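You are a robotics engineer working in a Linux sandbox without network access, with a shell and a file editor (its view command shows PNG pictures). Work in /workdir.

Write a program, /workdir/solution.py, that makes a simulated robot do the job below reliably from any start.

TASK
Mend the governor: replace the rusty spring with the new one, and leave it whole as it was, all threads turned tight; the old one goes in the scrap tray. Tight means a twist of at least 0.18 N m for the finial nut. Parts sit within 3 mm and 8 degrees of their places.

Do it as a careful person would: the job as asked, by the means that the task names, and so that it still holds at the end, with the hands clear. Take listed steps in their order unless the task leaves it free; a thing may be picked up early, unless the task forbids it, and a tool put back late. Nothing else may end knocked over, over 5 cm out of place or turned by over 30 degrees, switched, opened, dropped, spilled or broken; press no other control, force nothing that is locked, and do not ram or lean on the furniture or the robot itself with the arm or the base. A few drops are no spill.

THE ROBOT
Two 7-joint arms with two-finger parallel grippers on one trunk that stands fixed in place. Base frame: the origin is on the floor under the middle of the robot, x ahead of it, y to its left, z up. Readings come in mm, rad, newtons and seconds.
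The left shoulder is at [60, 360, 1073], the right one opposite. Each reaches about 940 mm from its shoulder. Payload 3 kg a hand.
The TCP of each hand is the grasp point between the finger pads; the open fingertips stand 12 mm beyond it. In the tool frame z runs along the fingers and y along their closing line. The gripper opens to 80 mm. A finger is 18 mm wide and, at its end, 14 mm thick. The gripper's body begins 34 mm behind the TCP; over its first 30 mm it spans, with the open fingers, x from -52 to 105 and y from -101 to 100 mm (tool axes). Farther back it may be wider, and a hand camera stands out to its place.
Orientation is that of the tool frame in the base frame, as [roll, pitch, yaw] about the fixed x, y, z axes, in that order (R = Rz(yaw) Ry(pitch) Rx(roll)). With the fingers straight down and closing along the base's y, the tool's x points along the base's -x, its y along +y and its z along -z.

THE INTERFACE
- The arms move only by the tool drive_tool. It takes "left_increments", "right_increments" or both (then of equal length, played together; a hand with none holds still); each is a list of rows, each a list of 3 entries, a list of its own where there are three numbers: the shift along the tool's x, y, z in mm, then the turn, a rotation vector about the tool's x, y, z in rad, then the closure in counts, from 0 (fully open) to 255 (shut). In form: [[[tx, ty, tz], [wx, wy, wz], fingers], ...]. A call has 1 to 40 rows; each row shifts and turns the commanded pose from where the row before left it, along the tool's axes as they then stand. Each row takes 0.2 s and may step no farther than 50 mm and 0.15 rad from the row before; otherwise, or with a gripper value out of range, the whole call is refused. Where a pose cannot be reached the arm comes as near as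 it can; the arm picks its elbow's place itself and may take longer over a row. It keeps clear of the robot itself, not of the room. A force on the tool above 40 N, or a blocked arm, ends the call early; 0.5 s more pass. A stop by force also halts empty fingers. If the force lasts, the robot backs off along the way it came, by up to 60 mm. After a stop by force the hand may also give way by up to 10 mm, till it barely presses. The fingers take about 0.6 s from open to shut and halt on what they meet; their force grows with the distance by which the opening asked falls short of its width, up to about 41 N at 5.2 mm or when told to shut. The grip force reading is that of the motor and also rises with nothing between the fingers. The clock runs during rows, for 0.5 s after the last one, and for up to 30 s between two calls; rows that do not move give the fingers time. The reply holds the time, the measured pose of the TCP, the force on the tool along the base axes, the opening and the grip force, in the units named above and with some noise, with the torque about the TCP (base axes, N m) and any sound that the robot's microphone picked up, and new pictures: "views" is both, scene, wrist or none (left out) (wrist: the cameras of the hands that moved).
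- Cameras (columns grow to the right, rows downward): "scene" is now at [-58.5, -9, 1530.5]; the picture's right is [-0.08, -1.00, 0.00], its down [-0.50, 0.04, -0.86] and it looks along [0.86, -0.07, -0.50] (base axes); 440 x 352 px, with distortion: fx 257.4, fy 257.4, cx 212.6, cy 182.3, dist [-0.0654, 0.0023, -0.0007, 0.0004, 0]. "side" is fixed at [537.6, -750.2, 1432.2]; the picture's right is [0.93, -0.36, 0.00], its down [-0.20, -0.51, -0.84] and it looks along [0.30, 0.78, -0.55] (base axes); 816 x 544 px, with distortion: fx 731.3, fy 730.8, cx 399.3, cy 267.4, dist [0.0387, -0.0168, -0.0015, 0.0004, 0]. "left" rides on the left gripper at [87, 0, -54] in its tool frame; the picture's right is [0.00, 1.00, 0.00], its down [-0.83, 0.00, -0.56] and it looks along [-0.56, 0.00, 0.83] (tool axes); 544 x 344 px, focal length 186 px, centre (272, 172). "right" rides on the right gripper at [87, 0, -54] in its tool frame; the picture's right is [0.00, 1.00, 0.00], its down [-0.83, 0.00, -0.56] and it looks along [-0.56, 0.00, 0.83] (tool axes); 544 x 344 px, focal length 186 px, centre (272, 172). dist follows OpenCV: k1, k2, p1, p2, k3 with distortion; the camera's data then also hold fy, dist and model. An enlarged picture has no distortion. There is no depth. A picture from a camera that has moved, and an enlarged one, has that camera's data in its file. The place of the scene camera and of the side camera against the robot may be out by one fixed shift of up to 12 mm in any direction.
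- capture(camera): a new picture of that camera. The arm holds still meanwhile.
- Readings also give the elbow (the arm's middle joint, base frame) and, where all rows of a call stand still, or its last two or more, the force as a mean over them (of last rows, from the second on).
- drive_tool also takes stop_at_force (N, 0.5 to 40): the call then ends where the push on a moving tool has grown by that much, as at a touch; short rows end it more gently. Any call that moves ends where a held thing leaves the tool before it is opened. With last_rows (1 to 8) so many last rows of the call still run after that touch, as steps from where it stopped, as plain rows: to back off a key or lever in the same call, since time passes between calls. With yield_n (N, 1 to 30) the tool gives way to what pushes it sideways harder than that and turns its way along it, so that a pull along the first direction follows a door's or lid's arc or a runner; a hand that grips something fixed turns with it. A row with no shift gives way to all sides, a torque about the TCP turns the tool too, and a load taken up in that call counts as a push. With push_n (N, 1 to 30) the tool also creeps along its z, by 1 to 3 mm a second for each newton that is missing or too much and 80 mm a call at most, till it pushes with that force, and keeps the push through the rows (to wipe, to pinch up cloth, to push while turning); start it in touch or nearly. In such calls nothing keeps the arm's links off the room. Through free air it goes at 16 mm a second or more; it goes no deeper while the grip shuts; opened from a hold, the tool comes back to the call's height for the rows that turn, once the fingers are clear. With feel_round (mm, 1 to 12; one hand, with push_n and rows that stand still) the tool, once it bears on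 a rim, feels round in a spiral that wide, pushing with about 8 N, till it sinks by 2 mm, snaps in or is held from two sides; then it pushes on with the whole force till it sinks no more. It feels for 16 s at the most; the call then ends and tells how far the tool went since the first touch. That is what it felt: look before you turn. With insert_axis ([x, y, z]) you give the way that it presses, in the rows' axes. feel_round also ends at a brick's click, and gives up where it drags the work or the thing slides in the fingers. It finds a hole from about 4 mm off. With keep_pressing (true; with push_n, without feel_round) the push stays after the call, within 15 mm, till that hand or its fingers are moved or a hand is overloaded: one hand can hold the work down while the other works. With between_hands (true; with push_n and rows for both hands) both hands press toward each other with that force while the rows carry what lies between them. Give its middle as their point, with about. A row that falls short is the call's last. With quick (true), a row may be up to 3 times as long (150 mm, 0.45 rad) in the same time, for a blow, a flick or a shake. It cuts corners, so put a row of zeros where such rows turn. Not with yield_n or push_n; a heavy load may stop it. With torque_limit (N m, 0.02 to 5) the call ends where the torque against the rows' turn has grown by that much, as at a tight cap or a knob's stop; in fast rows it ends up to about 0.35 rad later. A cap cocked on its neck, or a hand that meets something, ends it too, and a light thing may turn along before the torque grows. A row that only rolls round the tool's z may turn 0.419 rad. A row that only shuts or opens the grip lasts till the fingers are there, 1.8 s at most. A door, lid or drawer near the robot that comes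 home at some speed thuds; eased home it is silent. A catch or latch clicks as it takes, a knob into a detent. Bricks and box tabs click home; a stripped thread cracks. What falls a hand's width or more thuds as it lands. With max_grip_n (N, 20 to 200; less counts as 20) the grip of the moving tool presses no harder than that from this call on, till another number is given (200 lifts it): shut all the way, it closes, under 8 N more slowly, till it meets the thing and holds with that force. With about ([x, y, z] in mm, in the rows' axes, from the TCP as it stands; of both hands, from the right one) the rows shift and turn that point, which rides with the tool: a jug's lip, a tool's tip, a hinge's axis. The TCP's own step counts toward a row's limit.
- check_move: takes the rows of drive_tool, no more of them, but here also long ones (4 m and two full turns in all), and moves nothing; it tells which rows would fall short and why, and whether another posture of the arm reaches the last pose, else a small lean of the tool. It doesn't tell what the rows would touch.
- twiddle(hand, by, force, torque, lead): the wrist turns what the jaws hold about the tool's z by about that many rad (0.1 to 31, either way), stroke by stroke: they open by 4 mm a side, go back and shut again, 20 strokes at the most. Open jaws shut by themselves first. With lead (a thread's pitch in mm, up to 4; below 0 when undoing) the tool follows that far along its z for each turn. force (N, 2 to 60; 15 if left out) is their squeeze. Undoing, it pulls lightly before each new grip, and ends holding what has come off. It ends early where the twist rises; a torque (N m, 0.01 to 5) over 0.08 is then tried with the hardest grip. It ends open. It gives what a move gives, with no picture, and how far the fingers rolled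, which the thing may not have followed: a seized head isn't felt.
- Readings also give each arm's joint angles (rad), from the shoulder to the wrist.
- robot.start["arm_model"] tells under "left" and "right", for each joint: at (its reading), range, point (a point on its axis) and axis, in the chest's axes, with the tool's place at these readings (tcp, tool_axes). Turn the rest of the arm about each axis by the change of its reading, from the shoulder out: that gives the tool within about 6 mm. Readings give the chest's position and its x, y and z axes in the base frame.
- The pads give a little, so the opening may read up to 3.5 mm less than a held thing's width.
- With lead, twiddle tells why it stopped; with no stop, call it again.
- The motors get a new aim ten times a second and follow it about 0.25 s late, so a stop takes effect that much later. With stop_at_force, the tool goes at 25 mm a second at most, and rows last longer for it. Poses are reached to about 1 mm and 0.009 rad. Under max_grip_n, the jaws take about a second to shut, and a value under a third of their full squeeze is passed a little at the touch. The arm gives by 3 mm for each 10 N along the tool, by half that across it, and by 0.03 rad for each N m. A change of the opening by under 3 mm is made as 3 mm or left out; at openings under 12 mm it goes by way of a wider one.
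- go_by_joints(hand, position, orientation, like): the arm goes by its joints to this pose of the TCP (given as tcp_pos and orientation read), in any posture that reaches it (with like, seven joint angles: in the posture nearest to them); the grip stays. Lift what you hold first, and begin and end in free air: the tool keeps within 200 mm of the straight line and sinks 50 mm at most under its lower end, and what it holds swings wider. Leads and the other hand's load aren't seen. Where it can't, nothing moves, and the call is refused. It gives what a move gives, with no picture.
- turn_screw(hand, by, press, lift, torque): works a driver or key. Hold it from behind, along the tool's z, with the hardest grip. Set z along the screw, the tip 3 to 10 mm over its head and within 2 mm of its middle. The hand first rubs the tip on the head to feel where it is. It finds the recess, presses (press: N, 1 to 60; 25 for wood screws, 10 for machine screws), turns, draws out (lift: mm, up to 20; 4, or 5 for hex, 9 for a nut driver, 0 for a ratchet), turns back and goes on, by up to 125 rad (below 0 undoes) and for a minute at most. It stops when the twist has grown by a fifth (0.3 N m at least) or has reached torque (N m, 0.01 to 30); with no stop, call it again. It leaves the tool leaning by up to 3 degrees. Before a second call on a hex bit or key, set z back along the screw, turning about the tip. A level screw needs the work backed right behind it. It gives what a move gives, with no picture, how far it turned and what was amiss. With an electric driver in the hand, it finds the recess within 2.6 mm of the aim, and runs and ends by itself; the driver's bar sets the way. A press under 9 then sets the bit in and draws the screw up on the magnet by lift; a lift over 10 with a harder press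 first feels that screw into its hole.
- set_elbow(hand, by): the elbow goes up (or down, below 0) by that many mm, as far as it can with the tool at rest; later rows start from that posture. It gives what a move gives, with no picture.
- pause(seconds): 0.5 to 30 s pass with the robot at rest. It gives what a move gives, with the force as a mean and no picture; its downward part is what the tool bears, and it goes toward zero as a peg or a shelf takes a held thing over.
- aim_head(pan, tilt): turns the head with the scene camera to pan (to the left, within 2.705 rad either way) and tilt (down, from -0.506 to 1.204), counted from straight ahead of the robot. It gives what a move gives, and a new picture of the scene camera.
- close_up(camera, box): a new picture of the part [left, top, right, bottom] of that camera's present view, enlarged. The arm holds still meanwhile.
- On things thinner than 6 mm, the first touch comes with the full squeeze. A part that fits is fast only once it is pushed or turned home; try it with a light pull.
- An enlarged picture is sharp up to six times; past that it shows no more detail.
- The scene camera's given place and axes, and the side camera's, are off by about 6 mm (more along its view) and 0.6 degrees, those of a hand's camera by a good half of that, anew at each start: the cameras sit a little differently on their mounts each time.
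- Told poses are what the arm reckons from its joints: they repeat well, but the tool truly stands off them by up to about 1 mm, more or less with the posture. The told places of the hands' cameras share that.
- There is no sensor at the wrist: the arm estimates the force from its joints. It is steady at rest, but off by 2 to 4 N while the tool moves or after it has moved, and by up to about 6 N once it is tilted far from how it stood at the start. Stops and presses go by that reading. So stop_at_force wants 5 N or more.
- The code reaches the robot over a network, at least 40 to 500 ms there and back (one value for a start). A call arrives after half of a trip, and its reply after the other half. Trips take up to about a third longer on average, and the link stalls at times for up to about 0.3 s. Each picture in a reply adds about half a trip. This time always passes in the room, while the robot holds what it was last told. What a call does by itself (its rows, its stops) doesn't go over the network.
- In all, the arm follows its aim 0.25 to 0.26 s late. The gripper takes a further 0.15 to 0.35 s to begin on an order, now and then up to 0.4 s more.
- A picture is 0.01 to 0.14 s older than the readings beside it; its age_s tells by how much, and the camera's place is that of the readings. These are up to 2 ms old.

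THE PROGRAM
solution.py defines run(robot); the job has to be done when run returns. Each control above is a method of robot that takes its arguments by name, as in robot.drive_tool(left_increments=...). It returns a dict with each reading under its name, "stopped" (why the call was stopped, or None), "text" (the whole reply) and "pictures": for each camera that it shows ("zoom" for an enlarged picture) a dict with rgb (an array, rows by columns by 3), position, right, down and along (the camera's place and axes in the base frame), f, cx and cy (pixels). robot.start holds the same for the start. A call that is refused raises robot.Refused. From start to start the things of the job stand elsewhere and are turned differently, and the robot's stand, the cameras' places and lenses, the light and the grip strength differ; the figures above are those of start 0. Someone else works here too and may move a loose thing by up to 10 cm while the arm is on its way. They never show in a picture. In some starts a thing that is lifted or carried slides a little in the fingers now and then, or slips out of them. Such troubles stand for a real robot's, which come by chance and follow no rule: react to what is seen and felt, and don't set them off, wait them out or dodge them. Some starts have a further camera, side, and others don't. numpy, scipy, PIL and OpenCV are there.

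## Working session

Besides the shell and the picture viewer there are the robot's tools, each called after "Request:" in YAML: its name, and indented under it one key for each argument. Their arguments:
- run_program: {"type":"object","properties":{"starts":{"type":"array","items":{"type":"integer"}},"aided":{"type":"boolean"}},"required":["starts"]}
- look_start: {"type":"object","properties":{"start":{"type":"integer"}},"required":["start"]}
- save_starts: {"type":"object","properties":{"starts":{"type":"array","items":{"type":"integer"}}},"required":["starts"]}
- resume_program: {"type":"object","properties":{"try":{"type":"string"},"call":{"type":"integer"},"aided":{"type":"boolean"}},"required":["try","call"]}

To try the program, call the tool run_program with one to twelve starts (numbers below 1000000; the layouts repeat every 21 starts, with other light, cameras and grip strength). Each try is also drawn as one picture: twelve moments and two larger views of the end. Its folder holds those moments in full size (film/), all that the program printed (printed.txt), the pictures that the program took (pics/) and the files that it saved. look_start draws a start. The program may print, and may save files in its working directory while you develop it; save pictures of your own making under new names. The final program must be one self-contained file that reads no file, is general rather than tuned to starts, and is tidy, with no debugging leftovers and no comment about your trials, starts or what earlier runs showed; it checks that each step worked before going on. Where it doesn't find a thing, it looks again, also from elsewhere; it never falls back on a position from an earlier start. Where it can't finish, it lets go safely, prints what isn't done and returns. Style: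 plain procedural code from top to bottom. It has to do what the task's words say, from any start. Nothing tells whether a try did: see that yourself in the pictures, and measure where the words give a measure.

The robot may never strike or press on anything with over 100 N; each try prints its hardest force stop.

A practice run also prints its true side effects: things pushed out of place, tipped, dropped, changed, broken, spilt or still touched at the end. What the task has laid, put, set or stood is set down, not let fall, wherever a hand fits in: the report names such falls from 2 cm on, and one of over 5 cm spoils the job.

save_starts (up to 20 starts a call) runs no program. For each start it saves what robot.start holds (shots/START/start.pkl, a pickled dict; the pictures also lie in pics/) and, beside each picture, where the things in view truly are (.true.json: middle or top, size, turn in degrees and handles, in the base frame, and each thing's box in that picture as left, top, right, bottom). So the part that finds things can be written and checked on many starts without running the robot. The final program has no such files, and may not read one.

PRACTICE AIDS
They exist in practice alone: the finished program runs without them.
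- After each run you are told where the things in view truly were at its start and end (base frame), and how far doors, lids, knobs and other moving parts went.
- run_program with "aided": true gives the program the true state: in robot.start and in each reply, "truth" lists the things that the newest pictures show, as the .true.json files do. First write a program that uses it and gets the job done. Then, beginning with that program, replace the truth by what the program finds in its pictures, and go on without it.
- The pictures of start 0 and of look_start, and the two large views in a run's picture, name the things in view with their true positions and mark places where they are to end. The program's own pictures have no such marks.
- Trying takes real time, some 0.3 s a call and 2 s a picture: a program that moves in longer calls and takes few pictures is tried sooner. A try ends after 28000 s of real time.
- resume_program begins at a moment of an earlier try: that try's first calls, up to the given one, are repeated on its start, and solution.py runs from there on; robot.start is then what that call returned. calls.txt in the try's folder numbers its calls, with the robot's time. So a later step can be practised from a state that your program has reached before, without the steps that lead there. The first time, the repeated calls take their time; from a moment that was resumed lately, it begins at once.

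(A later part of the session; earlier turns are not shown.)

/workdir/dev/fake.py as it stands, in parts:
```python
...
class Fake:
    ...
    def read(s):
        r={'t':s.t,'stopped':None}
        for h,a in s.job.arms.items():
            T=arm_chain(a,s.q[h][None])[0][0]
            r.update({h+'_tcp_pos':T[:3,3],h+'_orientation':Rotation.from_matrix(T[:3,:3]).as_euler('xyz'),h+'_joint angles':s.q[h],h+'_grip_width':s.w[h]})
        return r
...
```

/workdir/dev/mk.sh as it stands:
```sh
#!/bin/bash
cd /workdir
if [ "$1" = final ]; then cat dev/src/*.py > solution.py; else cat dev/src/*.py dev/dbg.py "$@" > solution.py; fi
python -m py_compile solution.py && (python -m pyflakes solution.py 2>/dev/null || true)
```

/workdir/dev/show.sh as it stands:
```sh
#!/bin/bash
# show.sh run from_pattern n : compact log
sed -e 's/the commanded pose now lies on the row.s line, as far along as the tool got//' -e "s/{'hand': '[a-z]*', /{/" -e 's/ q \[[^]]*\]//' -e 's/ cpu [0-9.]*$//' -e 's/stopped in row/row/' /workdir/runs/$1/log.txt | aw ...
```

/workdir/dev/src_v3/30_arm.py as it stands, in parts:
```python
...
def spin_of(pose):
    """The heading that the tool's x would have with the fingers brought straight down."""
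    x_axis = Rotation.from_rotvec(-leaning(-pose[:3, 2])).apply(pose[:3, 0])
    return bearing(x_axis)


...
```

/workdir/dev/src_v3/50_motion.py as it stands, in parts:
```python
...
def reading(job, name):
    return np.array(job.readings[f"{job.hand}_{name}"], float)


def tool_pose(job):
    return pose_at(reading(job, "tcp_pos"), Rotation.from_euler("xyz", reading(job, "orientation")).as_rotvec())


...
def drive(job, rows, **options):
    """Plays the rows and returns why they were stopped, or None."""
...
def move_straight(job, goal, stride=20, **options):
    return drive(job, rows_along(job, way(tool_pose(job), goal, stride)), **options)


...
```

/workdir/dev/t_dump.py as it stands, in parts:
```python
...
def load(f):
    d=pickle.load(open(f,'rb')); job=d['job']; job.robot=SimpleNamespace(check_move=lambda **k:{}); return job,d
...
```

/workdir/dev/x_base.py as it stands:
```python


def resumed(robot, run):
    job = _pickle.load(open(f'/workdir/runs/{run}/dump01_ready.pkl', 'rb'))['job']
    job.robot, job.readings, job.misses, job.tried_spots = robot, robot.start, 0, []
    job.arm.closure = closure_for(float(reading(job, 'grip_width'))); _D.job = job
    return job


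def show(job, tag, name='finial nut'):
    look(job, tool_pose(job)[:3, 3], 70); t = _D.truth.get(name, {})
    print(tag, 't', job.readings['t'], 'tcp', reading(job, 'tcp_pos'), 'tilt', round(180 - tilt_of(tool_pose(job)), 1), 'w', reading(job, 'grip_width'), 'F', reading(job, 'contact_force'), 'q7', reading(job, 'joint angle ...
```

View /workdir/runs/048_start34/film.png

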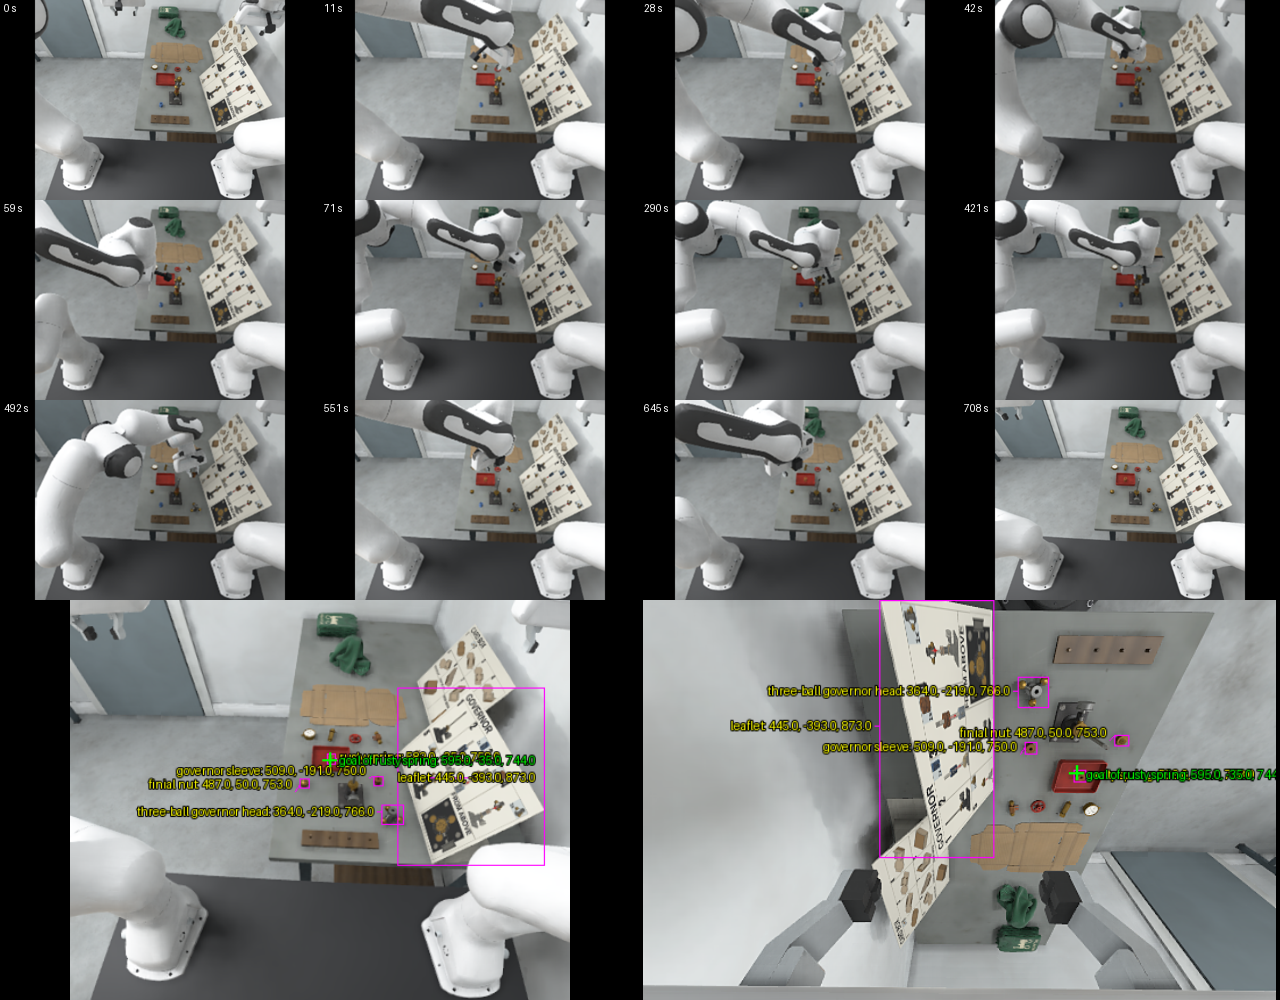

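```bash
cd /workdir && dev/show.sh 048_start34 40 100 230; echo ------; dev/show.sh 048_start23 40 130 230 | head -80; for r in runs/048_*; do echo $r $(grep -c twiddle $r/log.txt) $(grep -c "tighten True" $r/log.txt) $(grep -c "tighten False" $r/log.txt); done
```

```text
  63.7 # 48      fit4 new spring found 0.99 mid [383.2 -10.1 754.2] tilt 0.0 moved [ 1.  -0.6 -1.7] | err [0.2 0.9 0.2] true tilt 0 yaw -165.0
  63.7 # 48      fit5 new spring found 0.99 mid [383.1 -10.1 753.9] tilt 0.0 moved [-0. -0.  0.] | err [ 0.1  0.9 -0.1] true tilt 0 yaw -165.0
  63.7 # 48      fit6 new spring found 0.99 mid [383.2 -10.1 754.2] tilt 0.1 moved [-0. -0. -0.] | err [0.2 0.9 0.2] true tilt 0 yaw -165.0
  63.7 # 48  bring nut bench
  63.7 # 48    pick nut
  67.1 # 50        > set_elbow {'by': 44.77329617187161} tcp [382.5 -10.4 843.9] w 42.0 F [-0.6  1.5 -0.9] | left hand out of reach, approached as far as the arm can: row 1 [ 275.8  349.2 1316.8]
 141.2 # 56        > twiddle {'by': -12.5, 'force': 22, 'lead': -1.25} tcp [446.7 -98.7 928.5] w 41.0 F [-2.  -0.8 -1.7] | fingers rolled: -6.44 strokes: 8 
 147.8 # 58        > set_elbow {'by': 186.46421576991565} tcp [ 444.3 -101.   928.5] w 41.0 F [ 0.7 -0.1 -0.8] | left hand out of reach, approached as far as the arm can: row 1 [ 352.8  360.  1217. ]
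 214.1 # 59        > twiddle {'by': -12.5, 'force': 22, 'lead': -1.25} tcp [444.9 -99.9 930.3] w 41.9 F [-0.3 -0.5 -2.1] | fingers rolled: -7.871 strokes: 7 
 220.3 # 61        > set_elbow {'by': 180.5887364011462} tcp [444.7 -99.9 928.2] w 41.9 F [-1.5 -0.1 -1.7] | left hand out of reach, approached as far as the arm can: row 1 [ 350.8  361.  1222.1]
 289.9 # 62        > twiddle {'by': -12.5, 'force': 22, 'lead': -1.25} tcp [445.  -99.9 930.2] w 41.0 F [-1.1 -0.5 -1.4] | fingers rolled: -7.994 strokes: 8 
 296.4 # 64        > set_elbow {'by': 184.18385318646597} tcp [ 444.8 -100.2  930.4] w 41.0 F [ 2.3 -0.2 -1.5] | left hand out of reach, approached as far as the arm can: row 1 [ 351.2  360.8 1220.9]
 364.6 # 65        > twiddle {'by': -12.5, 'force': 22, 'lead': -1.25} tcp [445.1 -99.8 933.6] w 41.3 F [ 0.6  0.2 -0.2] | fingers rolled: -7.994 strokes: 8 
 370.8 # 67        > set_elbow {'by': 179.6764324121475} tcp [ 445.2 -100.2  931.7] w 41.3 F [ 0.4 -2.  -0.4] | left hand out of reach, approached as far as the arm can: row 1 [ 349.  360. 1225.]
 420.5 # 68        > twiddle {'by': -12.5, 'force': 22, 'lead': -1.25} tcp [445.6 -99.4 938.8] w 26.1 F [-2.3  0.8 -3. ] | fingers rolled: -11.868 strokes: 5 stopped: it has come off its thread and is still held 
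 422.6 # 70      = pick held nut tcp [445.6 -99.4 950.1] tilt 0 head -172 w 25.9
 422.6 # 70    set_down
 422.6 # 70      carry
 424.9 # 71          > set_elbow {'by': 116.01986904625255} tcp [445.4 -99.6 950. ] w 25.9 F [-2.5  0.9 -2.4] | left hand out of reach, approached as far as the arm can: row 1 [ 338.2  357.  1245. ]
 424.9 # 72          check_move: short [487.1  50.5 754.4] 30 top 1020 row 21: joint 1, 7 at its end (1 is at the shoulder); short by 16.0 mm and 0.0 rad; another posture of the arm
 424.9 # 73          check_move: short [487.1  50.5 754.4] 34 top 1050 row 25: joint 1, 7 at its end (1 is at the shoulder); short by 19.0 mm and 0.0 rad; another posture of the arm
 434.3 # 78          fit7 nut found 0.88 mid [486.6  51.1 783.9] tilt 0.8 moved [0.3 0.9 0.1] | err [ 0.6  1.1 -0.1] true tilt 0 yaw 128.0
 435.7 # 79        = carry goal [487.1  50.5 740.4] tcp [487.6  49.3 784.8] tilt 1 head -110 w 25.9
 435.7 # 79      lower
 438.9 # 80          > drive_tool {'stop_at_force': 6} tcp [487.3  48.9 753.9] w 25.9 F [-0.2  1.  -0.7] | row 12 (left hand): touch;  
 438.9 # 80        = lower -0.3
 441.8 # 83        fit8 nut found 0.99 mid [488.   50.6 753. ] tilt 0.2 moved [ 0.4  0.9 -0. ] | err [1.  0.6 0. ] true tilt 0 yaw 128.0
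 441.8 # 83  bring head bench
 441.8 # 83    pick head
 445.0 # 85        > set_elbow {'by': 24.68537365827865} tcp [487.7  48.9 798.9] w 38.9 F [ 0.4 -1.5 -1.5] |  [ 186.9  180.9 1315.1]
 457.7 # 92      = pick held head tcp [445.2 -98.9 989.4] tilt 0 head -150 w 23.1
 457.7 # 92    set_down
 457.7 # 92      carry
 462.7 # 96          fit9 head found 0.95 mid [ 367.5 -212.8  796.4] tilt 0.2 moved [0.4 0.1 0.1] | err [2.5 5.2 1.4] true tilt 0 yaw 159.0
 464.1 # 97        = carry goal [ 367.1 -213.5  740.4] tcp [ 367.5 -213.9  822.6] tilt 0 head -170 w 23.1
 464.1 # 97      lower
 467.4 # 98          > drive_tool {'stop_at_force': 6} tcp [ 366.3 -213.9  793.2] w 23.1 F [-1.1  0.3 -0.4] | row 12 (left hand): touch;  
 467.4 # 98        = lower 0.6
------
  56.1 # 44      > set_elbow {'by': 15.279234771093797} tcp [ 373.1 -138.8  846.1] w 80.0 F [0.2 0.  1.7] |  [ 215.8  207.1 1315.1]
  67.0 # 49      fit4 new spring found 1.00 mid [ 412.9 -196.1  753.4] tilt 0.0 moved [ 1.5  1.6 -2.3] | err [-0.1 -0.1 -0.6] true tilt 0 yaw 47.0
  67.0 # 49      fit5 new spring found 1.00 mid [ 412.8 -196.1  753.7] tilt 0.0 moved [-0.1  0.   0. ] | err [-0.2 -0.1 -0.3] true tilt 0 yaw 47.0
  67.0 # 49      fit6 new spring found 1.00 mid [ 412.9 -196.1  753.4] tilt 0.2 moved [ 0.  0. -0.] | err [-0.1 -0.1 -0.6] true tilt 0 yaw 47.0
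  67.0 # 49  bring nut bench
  67.0 # 49    pick nut
 147.8 # 57        > twiddle {'by': -12.5, 'force': 22, 'lead': -1.25} tcp [ 494.9 -150.1  928.5] w 41.4 F [0.6 0.4 0.8] | fingers rolled: -12.497 strokes: 6 
 217.2 # 59        > twiddle {'by': -12.5, 'force': 22, 'lead': -1.25} tcp [ 494.8 -150.1  930.6] w 41.2 F [ 0.5  0.8 -0.7] | fingers rolled: -12.497 strokes: 6 
 283.8 # 61        > twiddle {'by': -12.5, 'force': 22, 'lead': -1.25} tcp [ 494.9 -150.   933.2] w 41.4 F [0.6 0.  0.3] | fingers rolled: -12.497 strokes: 6 
 293.8 # 63        > twiddle {'by': -12.5, 'force': 22, 'lead': -1.25} tcp [ 495.3 -149.4  938. ] w 26.4 F [-0.2  0.2 -0.2] | fingers rolled: -2.793 strokes: 2 stopped: it has come off its thread and is still held 
 296.4 # 65        > drive_tool {'stop_at_force': 15} tcp [ 495.3 -149.8  951.2] w 16.5 F [-0.3  0.5 -0.4] | row 2 (left hand): the held thing left the tool 
 297.8 # 66      = pick held None tcp [ 495.3 -149.7  951.1] tilt 0 head -124 w 39.5
 297.8 # 66    find nut
 306.0 # 72        fit7 nut found 0.93 mid [ 495.3 -150.   931.6] tilt 0.3 moved [-0.1 -0.4  6.4] | err [ 0.3 -0.  -0.4] true tilt 0 yaw -32.0
 306.0 # 72    pick nut
 376.4 # 79        > twiddle {'by': -12.5, 'force': 22, 'lead': -1.25} tcp [ 495.5 -148.8  936. ] w 40.3 F [0.3 0.7 0. ] | fingers rolled: -12.497 strokes: 6 
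 454.2 # 81        > twiddle {'by': -12.5, 'force': 22, 'lead': -1.25} tcp [ 494.8 -149.6  935.9] w 41.0 F [-0.2  1.5  1. ] | fingers rolled: -12.497 strokes: 7 
 517.8 # 83        > twiddle {'by': -12.5, 'force': 22, 'lead': -1.25} tcp [ 494.5 -150.6  935.8] w 40.5 F [-0.1  1.4  1.5] | fingers rolled: -12.235 strokes: 6 
 597.8 # 85        > twiddle {'by': -12.5, 'force': 22, 'lead': -1.25} tcp [ 495.1 -149.8  936.3] w 41.0 F [0.4 1.8 0.4] | fingers rolled: -12.497 strokes: 7 
 673.2 # 87        > twiddle {'by': -12.5, 'force': 22, 'lead': -1.25} tcp [ 494.9 -149.6  935.5] w 41.2 F [0.4 1.2 0.5] | fingers rolled: -12.497 strokes: 7 
 677.3 # 90        > drive_tool {'stop_at_force': 15} tcp [ 495.2 -149.3  933. ] w 25.6 F [-0.9  2.5  0.7] | row 2 (left hand): touch;  
 678.8 # 91        > drive_tool {'stop_at_force': 15} tcp [ 495.2 -149.3  932.9] w 25.6 F [-0.9  1.3 -1.3] | row 2 (left hand): touch;  
 680.3 # 92      = pick held nut tcp [ 495.6 -149.7  950.7] tilt 0 head 75 w 25.6
 680.3 # 92    set_down
 680.3 # 92      carry
 685.8 # 96          fit8 nut found 1.00 mid [429.  -59.4 783.8] tilt 1.4 moved [-0.  -0.3  0.4] | err [-0.   0.6 -0.2] true tilt 1 yaw -25.0
 687.4 # 97        = carry goal [429.4 -59.7 740.2] tcp [429.2 -58.7 783.9] tilt 1 head 80 w 25.6
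 687.4 # 97      lower
 690.7 # 98          > drive_tool {'stop_at_force': 6} tcp [429.6 -58.6 753.7] w 25.6 F [0.6 1.4 1.3] | row 12 (left hand): touch;  
 690.7 # 98        = lower -0.1
 693.8 #101        fit9 nut found 1.00 mid [429.8 -59.  753.1] tilt 0.3 moved [ 0.2 -0.1 -0. ] | err [0.8 0.  0.1] true tilt 0 yaw -24.0
 693.8 #101  bring head bench
 693.8 #101    pick head
 709.5 #109      = pick held head tcp [ 496.  -149.6  988.5] tilt 0 head 90 w 23.6
 709.5 #109    set_down
 709.5 #109      carry
 714.8 #113          fit10 head found 0.95 mid [513.  -12.4 796.2] tilt 0.3 moved [-0.1  0.2 -0.3] | err [-2.   4.6  0.2] true tilt 0 yaw -159.0
 716.3 #114        = carry goal [513.4 -11.7 740.2] tcp [513.4 -10.8 822.6] tilt 0 head 110 w 23.6
 716.3 #114      lower
 719.8 #115          > drive_tool {'stop_at_force': 6} tcp [513.4 -11.1 792.5] w 23.6 F [0.1 2.3 0.9] | row 12 (left hand): touch;  
 719.8 #115        = lower -0.5
 722.8 #118        fit11 head found 0.95 mid [513.9 -11.9 765.8] tilt 0.3 moved [ 0.6 -0.7  0.1] | err [-1.1  4.1 -0.2] true tilt 0 yaw -159.0
 722.8 #118  bring sleeve bench
 722.8 #118    pick sleeve
 742.5 #127      = pick held sleeve tcp [ 495.4 -148.9  957.7] tilt 48 head 70 w 24.9
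 742.5 #127    set_down
 742.5 #127      carry
runs/048_start23 12 1 0
runs/048_start24 7 1 0
runs/048_start26 7 1 0
runs/048_start27 7 1 0
runs/048_start28 7 1 0
runs/048_start29 7 1 0
runs/048_start30 7 1 0
runs/048_start34 5 0 0
runs/048_start35 8 1 0
runs/048_start36 7 1 0
runs/048_start39 8 1 0
runs/048_start42 7 1 0
```

```bash
cd /workdir && sed -n 74,92p runs/048_start23/calls.txt | cut -c1-200; for r in runs/04[258]_*; do python - $r <<'E'
import re,sys
qs=[[float(x) for x in m.split()] for m in re.findall(r' q \[([^\]]*)\]',open(sys.argv[1]+'/log.txt').read())]
print(sys.argv[1][5:],' '.join(f'{q[0]:.1f}/{q[1]:.1f}' for q in qs[:40:2]))
E
done
```

```text
74 308.8 s check_move
75 310.0 s drive_tool
76 311.1 s drive_tool
77 313.6 s drive_tool
78 315.6 s drive_tool
79 376.4 s twiddle
80 381.4 s drive_tool
81 454.2 s twiddle
82 455.4 s drive_tool
83 517.8 s twiddle
84 522.8 s drive_tool
85 597.8 s twiddle
86 598.8 s drive_tool
87 673.2 s twiddle
88 674.2 s drive_tool
89 675.9 s drive_tool
90 677.3 s drive_tool
91 678.8 s drive_tool
92 680.3 s drive_tool
042_start11 0.9/0.5 0.9/0.5 0.3/0.5 1.1/0.7 1.0/0.4 1.0/0.4 1.2/0.9 1.2/0.8 1.2/0.9 1.2/0.8 1.2/0.9 1.2/0.8 1.2/0.9 1.2/0.8 1.2/0.9 1.2/0.8 1.2/0.9 1.2/0.8 1.2/0.9 1.2/0.8
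042_start13 0.2/0.6 1.4/0.6 1.3/0.7 0.7/1.2 0.9/0.7 0.3/0.7 0.5/1.2 0.9/0.7 1.1/0.5
042_start14 -0.1/0.8 0.1/0.7 0.4/0.5 0.4/0.5 0.2/0.9 0.8/0.6 0.2/0.5 0.1/0.7
042_start15 1.0/0.5 0.8/0.4 0.3/0.4 2.1/1.3 1.1/0.5 1.1/0.7 0.5/0.5 0.9/0.5 1.2/0.8
042_start16 0.1/0.8 -0.1/0.6 0.0/0.7 0.4/0.9 0.2/0.5 0.7/0.9 -0.1/0.9 0.1/0.9 0.8/0.7 0.6/0.9 -0.0/0.6 1.0/0.8 0.4/0.6 0.3/0.7
042_start21 -0.1/0.9 0.1/0.8 0.0/0.7 0.5/1.1 0.3/0.9 0.3/1.3 0.1/0.6 0.6/1.0 1.2/0.8 0.4/0.8
045_start23 0.9/0.5 0.8/0.4 0.3/0.5 2.1/1.2 1.2/1.1 0.6/0.6 1.2/0.7 0.7/0.5 0.8/0.5 0.8/0.5
045_start24 0.9/0.5 0.8/0.5 0.8/0.8 1.2/0.8 0.5/0.6 0.1/0.9 -0.1/0.6 0.2/0.7 0.2/0.7 0.6/0.8 0.4/0.6 0.6/0.9 0.4/0.5 0.4/0.5 0.4/0.5 0.3/0.5 0.3/0.5 0.3/0.5 0.3/0.5 0.2/0.5
045_start25 0.2/1.0 0.6/0.9 0.4/0.8 0.4/0.8 1.0/0.8 0.4/0.8 0.8/0.6 0.7/0.9 0.8/0.9
045_start29 0.2/1.0 0.3/0.9 0.5/0.6 0.2/0.8 1.0/0.9 0.3/0.8 0.6/0.6 0.6/0.5 0.6/0.6 0.3/0.6 0.3/0.6 1.1/0.8 0.7/0.6 0.8/0.9 1.1/1.1 0.3/1.1 0.2/0.8 1.2/0.9
045_start31 0.9/0.5 0.8/0.4 0.3/0.4 0.3/0.9 0.7/0.8 0.1/1.1 0.0/0.5 0.7/1.1 1.1/0.5
045_start32 0.9/0.5 0.9/0.5 0.3/0.5 1.1/0.5 0.8/0.9 0.9/1.0 0.4/0.8 0.8/0.5 0.9/0.5
045_start33 0.2/1.0 0.3/0.9 0.4/0.7 -0.1/1.1 0.5/1.1 0.2/0.6 0.1/0.7 -0.2/1.0 0.4/0.7 0.3/0.6
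045_start38 0.9/0.5 0.8/0.4 0.4/0.4 0.2/1.0 0.7/0.6 0.6/0.5 0.5/0.4 0.8/0.4 1.0/0.5
045_start39 0.6/0.9 0.5/0.9 0.2/0.8 0.1/0.8 0.2/0.9 0.2/0.7 -0.0/0.7 0.7/0.9 0.4/0.9 0.4/0.9 0.3/1.0 0.5/1.0 0.5/0.8 0.2/0.9 0.4/0.9
045_start41 0.4/0.6 0.2/0.6 -0.1/0.8 -0.1/0.8 0.7/0.8 -0.8/0.8 -0.1/0.7 -0.0/0.6
045_start42 -0.1/0.9 0.3/0.8 0.1/0.8 0.0/0.8 0.6/1.3 1.3/1.4 0.7/0.8 0.6/0.7 0.1/0.8 0.2/0.9
045_start53 1.2/0.5 1.1/0.5 0.6/0.4 1.2/0.5 0.6/1.0 0.8/1.1 0.5/0.8 0.4/0.6
048_start23 0.9/0.5 0.4/0.6 0.4/0.5 0.8/0.7 0.9/0.9 1.1/0.8 1.3/1.1 -0.3/1.0 0.3/0.5 0.5/0.6
048_start24 0.8/0.5 0.7/0.4 0.3/0.4 0.3/0.5 -0.2/0.7 0.6/0.8 0.4/1.1 0.7/0.7 1.2/0.5 1.0/0.5
048_start26 0.9/0.7 0.8/0.7 0.5/0.9 0.5/0.9 0.2/0.7 0.1/0.8 0.7/0.6 0.7/0.8
048_start27 0.7/0.4 0.3/0.4 0.7/0.7 0.1/0.6 0.0/0.6 0.0/0.8 0.5/0.4 0.5/0.7
048_start28 0.8/0.5 0.7/0.4 0.2/0.5 1.0/1.1 0.4/0.9 0.2/0.5 0.8/0.8 0.4/0.5 0.6/0.5
048_start29 0.2/1.0 0.3/0.9 0.5/0.6 0.2/0.8 1.0/0.9 0.7/0.7 1.5/1.7 0.3/0.8 0.7/0.8 0.3/0.7 0.3/0.6 0.8/1.0 0.4/0.9
048_start30 -0.1/0.8 0.1/0.7 0.5/0.5 -0.2/0.6 0.6/1.1 -0.2/1.2 0.4/0.7 -0.3/0.9
048_start34 0.3/0.6 1.4/0.7 1.3/0.7 0.7/1.1 0.9/0.7 0.3/0.5
048_start35 -0.1/0.8 0.2/0.7 0.5/0.5 0.9/0.7 0.6/0.9 1.0/0.9 0.7/0.8 0.2/0.7 0.2/0.7
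048_start36 1.2/0.5 1.0/0.5 0.6/0.4 2.1/1.3 1.2/0.5 1.1/0.7 0.5/0.5 0.6/0.8
048_start39 0.6/0.9 0.5/0.9 0.2/0.8 0.2/0.8 0.2/0.9 0.0/0.7 0.3/0.7 0.4/0.7
048_start42 -0.1/0.9 0.1/0.8 0.4/0.6 0.3/0.6 0.7/1.3 0.4/1.3 0.4/1.2 0.4/1.2 0.1/1.3 0.8/0.7 1.2/1.1 0.6/0.8 0.2/0.8 0.3/0.8
```

```bash
cd /workdir && grep " q \[" runs/048_start34/log.txt | cut -c1-200 | head -5; grep -h "check_move: short" runs/048_*/log.txt | cut -c1-200 | head -20; grep -h "set_elbow" runs/048_*/log.txt | grep "out of reach" | sed -e 's/left hand out of reach, approached as far as the arm can//' -e 's/right hand out of reach, approached as far as the arm can//' | cut -c1-200 | head -40; grep -h "set_elbow" runs/048_*/log.txt | wc -l
```

```text
  42.4 # 38      travel failed to [382.1  -9.5 844.4] dump 1 tcp [595.  -36.1 925.2] tilt 0 head -30 q [ 0.26  0.56  0.43  1.73 -0.28  0.92 -2.85] w 80.0
 422.6 # 70      = pick held nut tcp [445.6 -99.4 950.1] tilt 0 head -172 q [ 2.85 -0.99 -1.72  1.93 -1.06  1.26  1.65] w 25.9 cpu 0.8
 435.7 # 79        = carry goal [487.1  50.5 740.4] tcp [487.6  49.3 784.8] tilt 1 head -110 q [ 1.41  0.65 -0.71  2.21  0.81  0.57  1.3 ] w 25.9 cpu 1.7
 457.7 # 92      = pick held head tcp [445.2 -98.9 989.4] tilt 0 head -150 q [ 1.23  0.25 -0.37  1.98  0.12  0.93  1.32] w 23.1 cpu 0.2
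 464.1 # 97        = carry goal [ 367.1 -213.5  740.4] tcp [ 367.5 -213.9  822.6] tilt 0 head -170 q [ 1.28  0.66 -0.21  1.81  0.21  0.69  1.13] w 23.1 cpu 0.8
 424.9 # 72          check_move: short [487.1  50.5 754.4] 30 top 1020 row 21: joint 1, 7 at its end (1 is at the shoulder); short by 16.0 mm and 0.0 rad; another posture of the arm
 424.9 # 73          check_move: short [487.1  50.5 754.4] 34 top 1050 row 25: joint 1, 7 at its end (1 is at the shoulder); short by 19.0 mm and 0.0 rad; another posture of the arm
 976.1 #256          > set_elbow {'hand': 'left', 'by': 145.37190203623754} tcp [417.9  14.1 790.2] w 25.1 F [ 0.6  1.  -0.3] | : row 1 [ 356.   352.1 1211.3]
 529.3 #211          > set_elbow {'hand': 'right', 'by': 202.93015040943328} tcp [744.9  -5.5 953.7] w 20.9 F [-0.6 -0.4 -2. ] | : row 1 stops so far: 2 [ 216.9  -81.  1136.1]
  67.1 # 50        > set_elbow {'hand': 'left', 'by': 44.77329617187161} tcp [382.5 -10.4 843.9] w 42.0 F [-0.6  1.5 -0.9] | : row 1 [ 275.8  349.2 1316.8]
 147.8 # 58        > set_elbow {'hand': 'left', 'by': 186.46421576991565} tcp [ 444.3 -101.   928.5] w 41.0 F [ 0.7 -0.1 -0.8] | : row 1 [ 352.8  360.  1217. ]
 220.3 # 61        > set_elbow {'hand': 'left', 'by': 180.5887364011462} tcp [444.7 -99.9 928.2] w 41.9 F [-1.5 -0.1 -1.7] | : row 1 [ 350.8  361.  1222.1]
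 296.4 # 64        > set_elbow {'hand': 'left', 'by': 184.18385318646597} tcp [ 444.8 -100.2  930.4] w 41.0 F [ 2.3 -0.2 -1.5] | : row 1 [ 351.2  360.8 1220.9]
 370.8 # 67        > set_elbow {'hand': 'left', 'by': 179.6764324121475} tcp [ 445.2 -100.2  931.7] w 41.3 F [ 0.4 -2.  -0.4] | : row 1 [ 349.  360. 1225.]
 424.9 # 71          > set_elbow {'hand': 'left', 'by': 116.01986904625255} tcp [445.4 -99.6 950. ] w 25.9 F [-2.5  0.9 -2.4] | : row 1 [ 338.2  357.  1245. ]
 346.0 #110        > set_elbow {'hand': 'left', 'by': 201.25433540913673} tcp [ 372.4 -203.   781.9] w 36.3 F [-2.2  1.1  3.2] | : row 1 [ -91.9   71.  1063.9]
49
```

```bash
cd /workdir && python - <<'E'
import re,glob
n=0
for r in sorted(glob.glob('runs/0[34]*/log.txt')):
    qs=[[float(x) for x in m.split()] for m in re.findall(r' q \[([^\]]*)\]',open(r).read())]
    if len(qs)<6: continue
    n+=1
    bad=[(i,q[0],q[1]) for i,q in enumerate(qs) if abs(q[0])>1.7]
    if bad: print(r[5:-8],len(qs),bad)
print(n)
E
cat > /tmp/x.py <<'E'


def run(robot):
    job = resumed(robot, '048_start23'); job.arm.closure = 255
    def txt(): return [l for l in job.readings['text'].split('\n') if not l.startswith(('left_', 'right_', 't:', 'chest', 'head'))]
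    def pull(tag, n=3):
        z = tool_pose(job)
        s = drive(job, [[[0, 0, -1], [0, 0, 0], 255]] * n); show(job, f'  pull {tag} {s}')
        move_straight(job, z, 1); show(job, '  back')
    show(job, 'start')
    pull('a'); pull('b', 5)
    for k in range(3):
        drive(job, [[[0, 0, -0.3], [0, 0, -0.15], 255]] * 6); print(txt()); show(job, f'turned {k}')
E
dev/mk.sh dev/x_base.py /tmp/x.py
```

```text
042_start13 18 [(1, 2.85, -0.99)]
042_start15 18 [(5, 1.89, 1.07), (6, 2.06, 1.31)]
045_start23 20 [(5, 1.84, 1.09), (6, 2.15, 1.24)]
048_start34 12 [(1, 2.85, -0.99)]
048_start36 16 [(5, 2.21, 1.46), (6, 2.06, 1.32)]
40
```

Request:
resume_program:
  try: "048_start23"
  call: 78
  aided: true

```text
start 23: the program ran to its end; ended at 332 s after 15 calls; force stops 0; side effects: gv nut is still touched; picture: runs/049_start23/film.png
truly, at the start (base frame, mm): spring middle [413.0, -196.0, 754.0], turned 47.0 degrees; governor sleeve middle [495.0, -150.0, 850.0], turned -180.0 degrees; three-ball governor head middle [495.0, -155.0, 886.0], turned -180.0 degrees; finial nut middle [495.0, -150.0, 925.0], turned -180.0 degrees; rusty spring middle [495.0, -150.0, 826.0], turned -180.0 degrees; scrap tray top [645.0, -85.0, 744.0], turned -180.0 degrees; leaflet middle [502.0, -423.0, 873.0], turned -177.0 degrees
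truly, at the end (base frame, mm): spring middle [413.0, -196.0, 754.0], turned 47.0 degrees; governor sleeve middle [495.0, -150.0, 850.0], turned -180.0 degrees; three-ball governor head middle [495.0, -155.0, 886.0], turned -180.0 degrees; finial nut middle [496.0, -149.0, 938.0], turned 123.0 degrees; rusty spring middle [495.0, -150.0, 826.0], turned -180.0 degrees; scrap tray top [645.0, -85.0, 744.0], turned -180.0 degrees; peg board middle [340.0, -115.0, 750.0], turned -180.0 degrees; scrap tray middle [645.0, -85.0, 752.0], turned -180.0 degrees; leaflet middle [502.0, -423.0, 873.0], turned -177.0 degrees; red handwheel middle [760.0, -175.0, 749.0], turned -180.0 degrees; steam whistle middle [764.0, -91.0, 749.0], turned 170.0 degrees; bronze injector middle [764.0, -254.0, 749.0], turned -168.0 degrees; pressure gauge middle [764.0, 0.0, 749.0], turned -172.0 degrees; brown card box right side middle [852.0, -120.0, 741.0], turned to 0.0 degrees (shut 90.0, open 0.0); brown card box right back ear middle [852.0, -208.0, 741.0], turned to 0.0 degrees (shut 90.0, open 0.0); brown card box right front ear middle [852.0, -30.0, 741.0], turned to -0.0 degrees (shut 90.0, open 0.0)
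truly, parts that move: brown card box right side turns from 90 (shut) to 0 (open) degrees: 0 at the start, 0 to 0 on the way, 0 at the end; brown card box right back ear turns from 90 (shut) to 0 (open) degrees: 0 at the start, 0 to 0 on the way, 0 at the end; brown card box right front ear turns from 90 (shut) to 0 (open) degrees: -0 at the start, -0 to -0 on the way, -0 at the end; brown card box right lid wing turns from 90 (shut) to 0 (open) degrees: 0 at the start, 0 to 0 on the way, 0 at the end
start t 315.6 tcp [ 495.4 -149.2  933.5] tilt 0.1 w 25.8 F [ 0.  -0.2  0.6] q7 -0.922 | true [495.0, -150.0, 932.0] 0 -32.0
  pull a None t 317.6 tcp [ 495.4 -149.2  936. ] tilt 0.1 w 25.8 F [-0.2  0.6 -0.6] q7 -0.922 | true [495.0, -150.0, 935.0] 0 -32.0
  back t 319.5 tcp [ 495.8 -149.4  933.9] tilt 0.1 w 25.8 F [-0.6  0.5 -0.1] q7 -0.922 | true [495.0, -150.0, 933.0] 0 -32.0
  pull b None t 321.8 tcp [ 495.6 -149.5  938.6] tilt 0.1 w 25.8 F [-0.4  1.1 -0.8] q7 -0.923 | true [495.0, -150.0, 937.0] 0 -32.0
  back t 324.1 tcp [ 495.7 -149.3  934.6] tilt 0.1 w 25.8 F [-0.9  0.   0. ] q7 -0.922 | true [495.0, -150.0, 933.0] 0 -32.0
["left joints allow a turn about the tool's z of: [4.014, -2.618]"]
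turned 0 t 326.6 tcp [ 495.4 -149.9  936.3] tilt 0.1 w 25.8 F [ 0.6  0.6 -0.6] q7 -0.075 | true [496.0, -150.0, 935.0] 0 20.0
["left joints allow a turn about the tool's z of: [4.887, -1.396]"]
turned 1 t 329.1 tcp [ 495.1 -149.3  937.3] tilt 0.2 w 25.8 F [-0.3  0.8  0. ] q7 0.771 | true [496.0, -149.0, 936.0] 0 71.0
["left joints allow a turn about the tool's z of: [5.76, -0.524]"]
turned 2 t 331.7 tcp [ 495.3 -150.   939.7] tilt 0.1 w 25.8 F [-0.7  0.2 -0.2] q7 1.618 | true [496.0, -149.0, 938.0] 0 123.0
```

```bash
cd /workdir && cat > /tmp/x.py <<'E'


def run(robot):
    job = resumed(robot, '048_start23'); job.arm.closure = 255
    def txt(): return [l for l in job.readings['text'].split('\n') if not l.startswith(('left_', 'right_', 't:', 'chest', 'head'))]
    def pull(tag, n=3):
        z = tool_pose(job)
        s = drive(job, [[[0, 0, -1], [0, 0, 0], 255]] * n); show(job, f'  pull {tag} {s}')
        move_straight(job, z, 1); show(job, '  back')
    show(job, 'start')
    pull('a')
    for k in range(3):
        drive(job, [[[0, 0, -0.3], [0, 0, -0.15], 255]] * 6); print(txt()); show(job, f'turned {k}')
E
dev/mk.sh dev/x_base.py /tmp/x.py
```

```text
(no output)
```

Request:
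resume_program:
  try: "048_start23"
  call: 89
  aided: true

```text
start 23: the program ran to its end; ended at 688 s after 11 calls; force stops 0; side effects: gv nut is still touched; picture: runs/050_start23/film.png
truly, at the start (base frame, mm): spring middle [413.0, -196.0, 754.0], turned 47.0 degrees; governor sleeve middle [495.0, -150.0, 850.0], turned -180.0 degrees; three-ball governor head middle [495.0, -155.0, 886.0], turned -180.0 degrees; finial nut middle [495.0, -150.0, 925.0], turned -180.0 degrees; rusty spring middle [495.0, -150.0, 826.0], turned -180.0 degrees; scrap tray top [645.0, -85.0, 744.0], turned -180.0 degrees; leaflet middle [502.0, -423.0, 873.0], turned -177.0 degrees
truly, at the end (base frame, mm): spring middle [413.0, -196.0, 754.0], turned 47.0 degrees; governor sleeve middle [495.0, -150.0, 850.0], turned -180.0 degrees; three-ball governor head middle [495.0, -155.0, 886.0], turned -180.0 degrees; finial nut middle [495.0, -149.0, 937.0], turned 125.0 degrees; rusty spring middle [495.0, -150.0, 826.0], turned -180.0 degrees; scrap tray top [645.0, -85.0, 744.0], turned -180.0 degrees; peg board middle [340.0, -115.0, 750.0], turned -180.0 degrees; scrap tray middle [645.0, -85.0, 752.0], turned -180.0 degrees; leaflet middle [502.0, -423.0, 873.0], turned -177.0 degrees; red handwheel middle [760.0, -175.0, 749.0], turned -180.0 degrees; steam whistle middle [764.0, -91.0, 749.0], turned 170.0 degrees; bronze injector middle [764.0, -254.0, 749.0], turned -168.0 degrees; pressure gauge middle [764.0, 0.0, 749.0], turned -172.0 degrees; brown card box right side middle [852.0, -120.0, 741.0], turned to 0.0 degrees (shut 90.0, open 0.0); brown card box right back ear middle [852.0, -208.0, 741.0], turned to 0.0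 degrees (shut 90.0, open 0.0); brown card box right front ear middle [852.0, -30.0, 741.0], turned to -0.0 degrees (shut 90.0, open 0.0)
truly, parts that move: brown card box right side turns from 90 (shut) to 0 (open) degrees: 0 at the start, 0 to 0 on the way, 0 at the end; brown card box right back ear turns from 90 (shut) to 0 (open) degrees: 0 at the start, 0 to 0 on the way, 0 at the end; brown card box right front ear turns from 90 (shut) to 0 (open) degrees: -0 at the start, -0 to -0 on the way, -0 at the end
start t 675.9 tcp [ 495.2 -149.5  933. ] tilt 0.2 w 25.6 F [0.3 2.2 1. ] q7 -0.789 | true [495.0, -150.0, 932.0] 0 -30.0
  pull a None t 677.8 tcp [ 496.5 -149.8  936.7] tilt 0.3 w 25.6 F [ 1.7  1.4 -0.2] q7 -0.791 | true [496.0, -150.0, 935.0] 0 -30.0
  back t 680.0 tcp [ 494.9 -149.4  933.2] tilt 0.2 w 25.6 F [2.2 0.  1.2] q7 -0.789 | true [495.0, -150.0, 932.0] 0 -30.0
["left joints allow a turn about the tool's z of: [4.014, -2.269]"]
turned 0 t 682.4 tcp [ 494.5 -149.2  934.8] tilt 0.1 w 25.6 F [ 0.8  2.  -0.4] q7 0.051 | true [495.0, -150.0, 934.0] 0 22.0
["left joints allow a turn about the tool's z of: [4.887, -1.396]"]
turned 1 t 685.1 tcp [ 494.8 -149.   935.8] tilt 0.1 w 25.6 F [ 1.5  2.  -0.5] q7 0.894 | true [495.0, -150.0, 935.0] 0 74.0
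["left joints allow a turn about the tool's z of: [5.934, -0.349]"]
turned 2 t 687.6 tcp [ 494.1 -149.7  938.2] tilt 0.1 w 25.6 F [ 0.4  1.4 -0.1] q7 1.742 | true [495.0, -149.0, 938.0] 0 125.0
```

```bash
cd /workdir && head -12 runs/048_start34/log.txt | cut -c1-250; sed -n 36,56p runs/048_start34/calls.txt; head -12 runs/042_start13/log.txt | cut -c1-250; python - <<'E'
exec(open('dev/t_dump.py').read().split("if __name__")[0])
for f in sorted(glob.glob('runs/048_start34/dump*')):
    job,d=load(f); print(f,job.readings['t'],tool_pose(job)[:3,3],np.degrees(spin_of(tool_pose(job))),reading(job,'joint angles'))
E
```

```text
   2.5 #  2  survey
  32.1 # 32    = survey left stand [445.1 -99.5 740.4] yaw 180.0 mount [-0.2  0.8  5.4] cpu 1.6
  32.1 # 32  find tray
  42.4 # 38      fit1 tray found 0.94 mid [595.1 -35.  751.7] tilt 0.0 moved [-0.   1.5 -2.2] | err [ 0.1  0.  -0.3] true tilt 0 yaw -180.0
  42.4 # 38      fit2 tray found 0.93 mid [595.1 -35.  751.9] tilt 0.0 moved [-0.1  0.   0. ] | err [ 0.1  0.  -0.1] true tilt 0 yaw -180.0
  42.4 # 38      fit3 tray found 0.94 mid [595.1 -35.1 751.7] tilt 0.1 moved [-0.  -0.1 -0. ] | err [ 0.1 -0.1 -0.3] true tilt 0 yaw -180.0
  42.4 # 38  find new spring
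  42.4 # 38      travel failed to [382.1  -9.5 844.4] dump 1 tcp [595.  -36.1 925.2] tilt 0 head -30 q [ 0.26  0.56  0.43  1.73 -0.28  0.92 -2.85] w 80.0
  63.7 # 48      fit4 new spring found 0.99 mid [383.2 -10.1 754.2] tilt 0.0 moved [ 1.  -0.6 -1.7] | err [0.2 0.9 0.2] true tilt 0 yaw -165.0
  63.7 # 48      fit5 new spring found 0.99 mid [383.1 -10.1 753.9] tilt 0.0 moved [-0. -0.  0.] | err [ 0.1  0.9 -0.1] true tilt 0 yaw -165.0
  63.7 # 48      fit6 new spring found 0.99 mid [383.2 -10.1 754.2] tilt 0.1 moved [-0. -0. -0.] | err [0.2 0.9 0.2] true tilt 0 yaw -165.0
  63.7 # 48  bring nut bench
36 38.2 s check_move
37 42.4 s drive_tool
38 42.6 s close_up
39 44.1 s check_move
40 48.2 s drive_tool
41 48.4 s close_up
42 49.8 s check_move
43 52.1 s drive_tool
44 53.8 s drive_tool
45 59.5 s drive_tool
46 61.4 s drive_tool
47 63.7 s drive_tool
48 63.9 s close_up
49 65.8 s drive_tool
50 67.1 s set_elbow
51 67.4 s check_move
52 70.0 s drive_tool
53 70.9 s drive_tool
54 73.4 s drive_tool
55 75.4 s drive_tool
56 141.2 s twiddle
   3.2 #  2  survey
  34.2 # 32    = survey left stand [ 445.6 -100.7  739.6] yaw 180.0 mount [-0.3  0.1  3.4] cpu 2.2
  34.2 # 32  find tray
  45.2 # 38      fit1 tray found 0.94 mid [595.4 -36.  750.6] tilt 0.0 moved [-3.2  1.8 -2.5] | err [ 0.4 -1.  -1.4] true tilt 0 yaw -180.0
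  45.2 # 38      fit2 tray found 0.92 mid [595.2 -36.1 751.1] tilt 0.0 moved [-0.2 -0.1  0. ] | err [ 0.2 -1.1 -0.9] true tilt 0 yaw -180.0
  45.2 # 38      fit3 tray found 0.96 mid [595.4 -36.  750.5] tilt 0.2 moved [ 0.1  0.  -0.1] | err [ 0.4 -1.  -1.5] true tilt 0 yaw -180.0
  45.2 # 38  find new spring
  45.2 # 38      travel failed to [382.6 -10.7 843.6] dump 1 tcp [598.7 -38.2 923.3] tilt 0 head -30 q [ 0.24  0.58  0.46  1.71 -0.31  0.93 -2.85] w 80.1
  66.9 # 48      fit4 new spring found 1.00 mid [383.3 -11.2 753.1] tilt 0.0 moved [ 0.7 -0.5 -2. ] | err [ 0.3 -0.2 -0.9] true tilt 0 yaw -165.0
  66.9 # 48      fit5 new spring found 1.00 mid [383.3 -11.2 753.1] tilt 0.0 moved [0. 0. 0.] | err [ 0.3 -0.2 -0.9] true tilt 0 yaw -165.0
  66.9 # 48      fit6 new spring found 1.00 mid [383.3 -11.2 753.1] tilt 0.3 moved [ 0. -0. -0.] | err [ 0.3 -0.2 -0.9] true tilt 0 yaw -165.0
  66.9 # 48  bring nut bench
runs/048_start34/dump01_travel.pkl 42.4 [595.  -36.1 925.2] -30.02289721247651 [ 0.26  0.56  0.43  1.73 -0.28  0.92 -2.85]
runs/048_start34/dump02_ready.pkl 63.7 [382.  -10.9 843.9] -90.29823976499638 [ 2.79 -0.65 -2.    2.35 -0.96  0.74 -3.21]
runs/048_start34/dump03_travel.pkl 592.3 [426.3 -69.7 932.4] -158.19580171759293 [0.3  0.51 0.4  1.84 0.53 1.33 0.81]
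runs/048_start34/dump04_fail.pkl 699.6 [ 400.4  -46.5 1040.1] -50.07619085804495 [ 1.23 -0.02 -0.36  2.17 -0.    0.99 -3.14]
```

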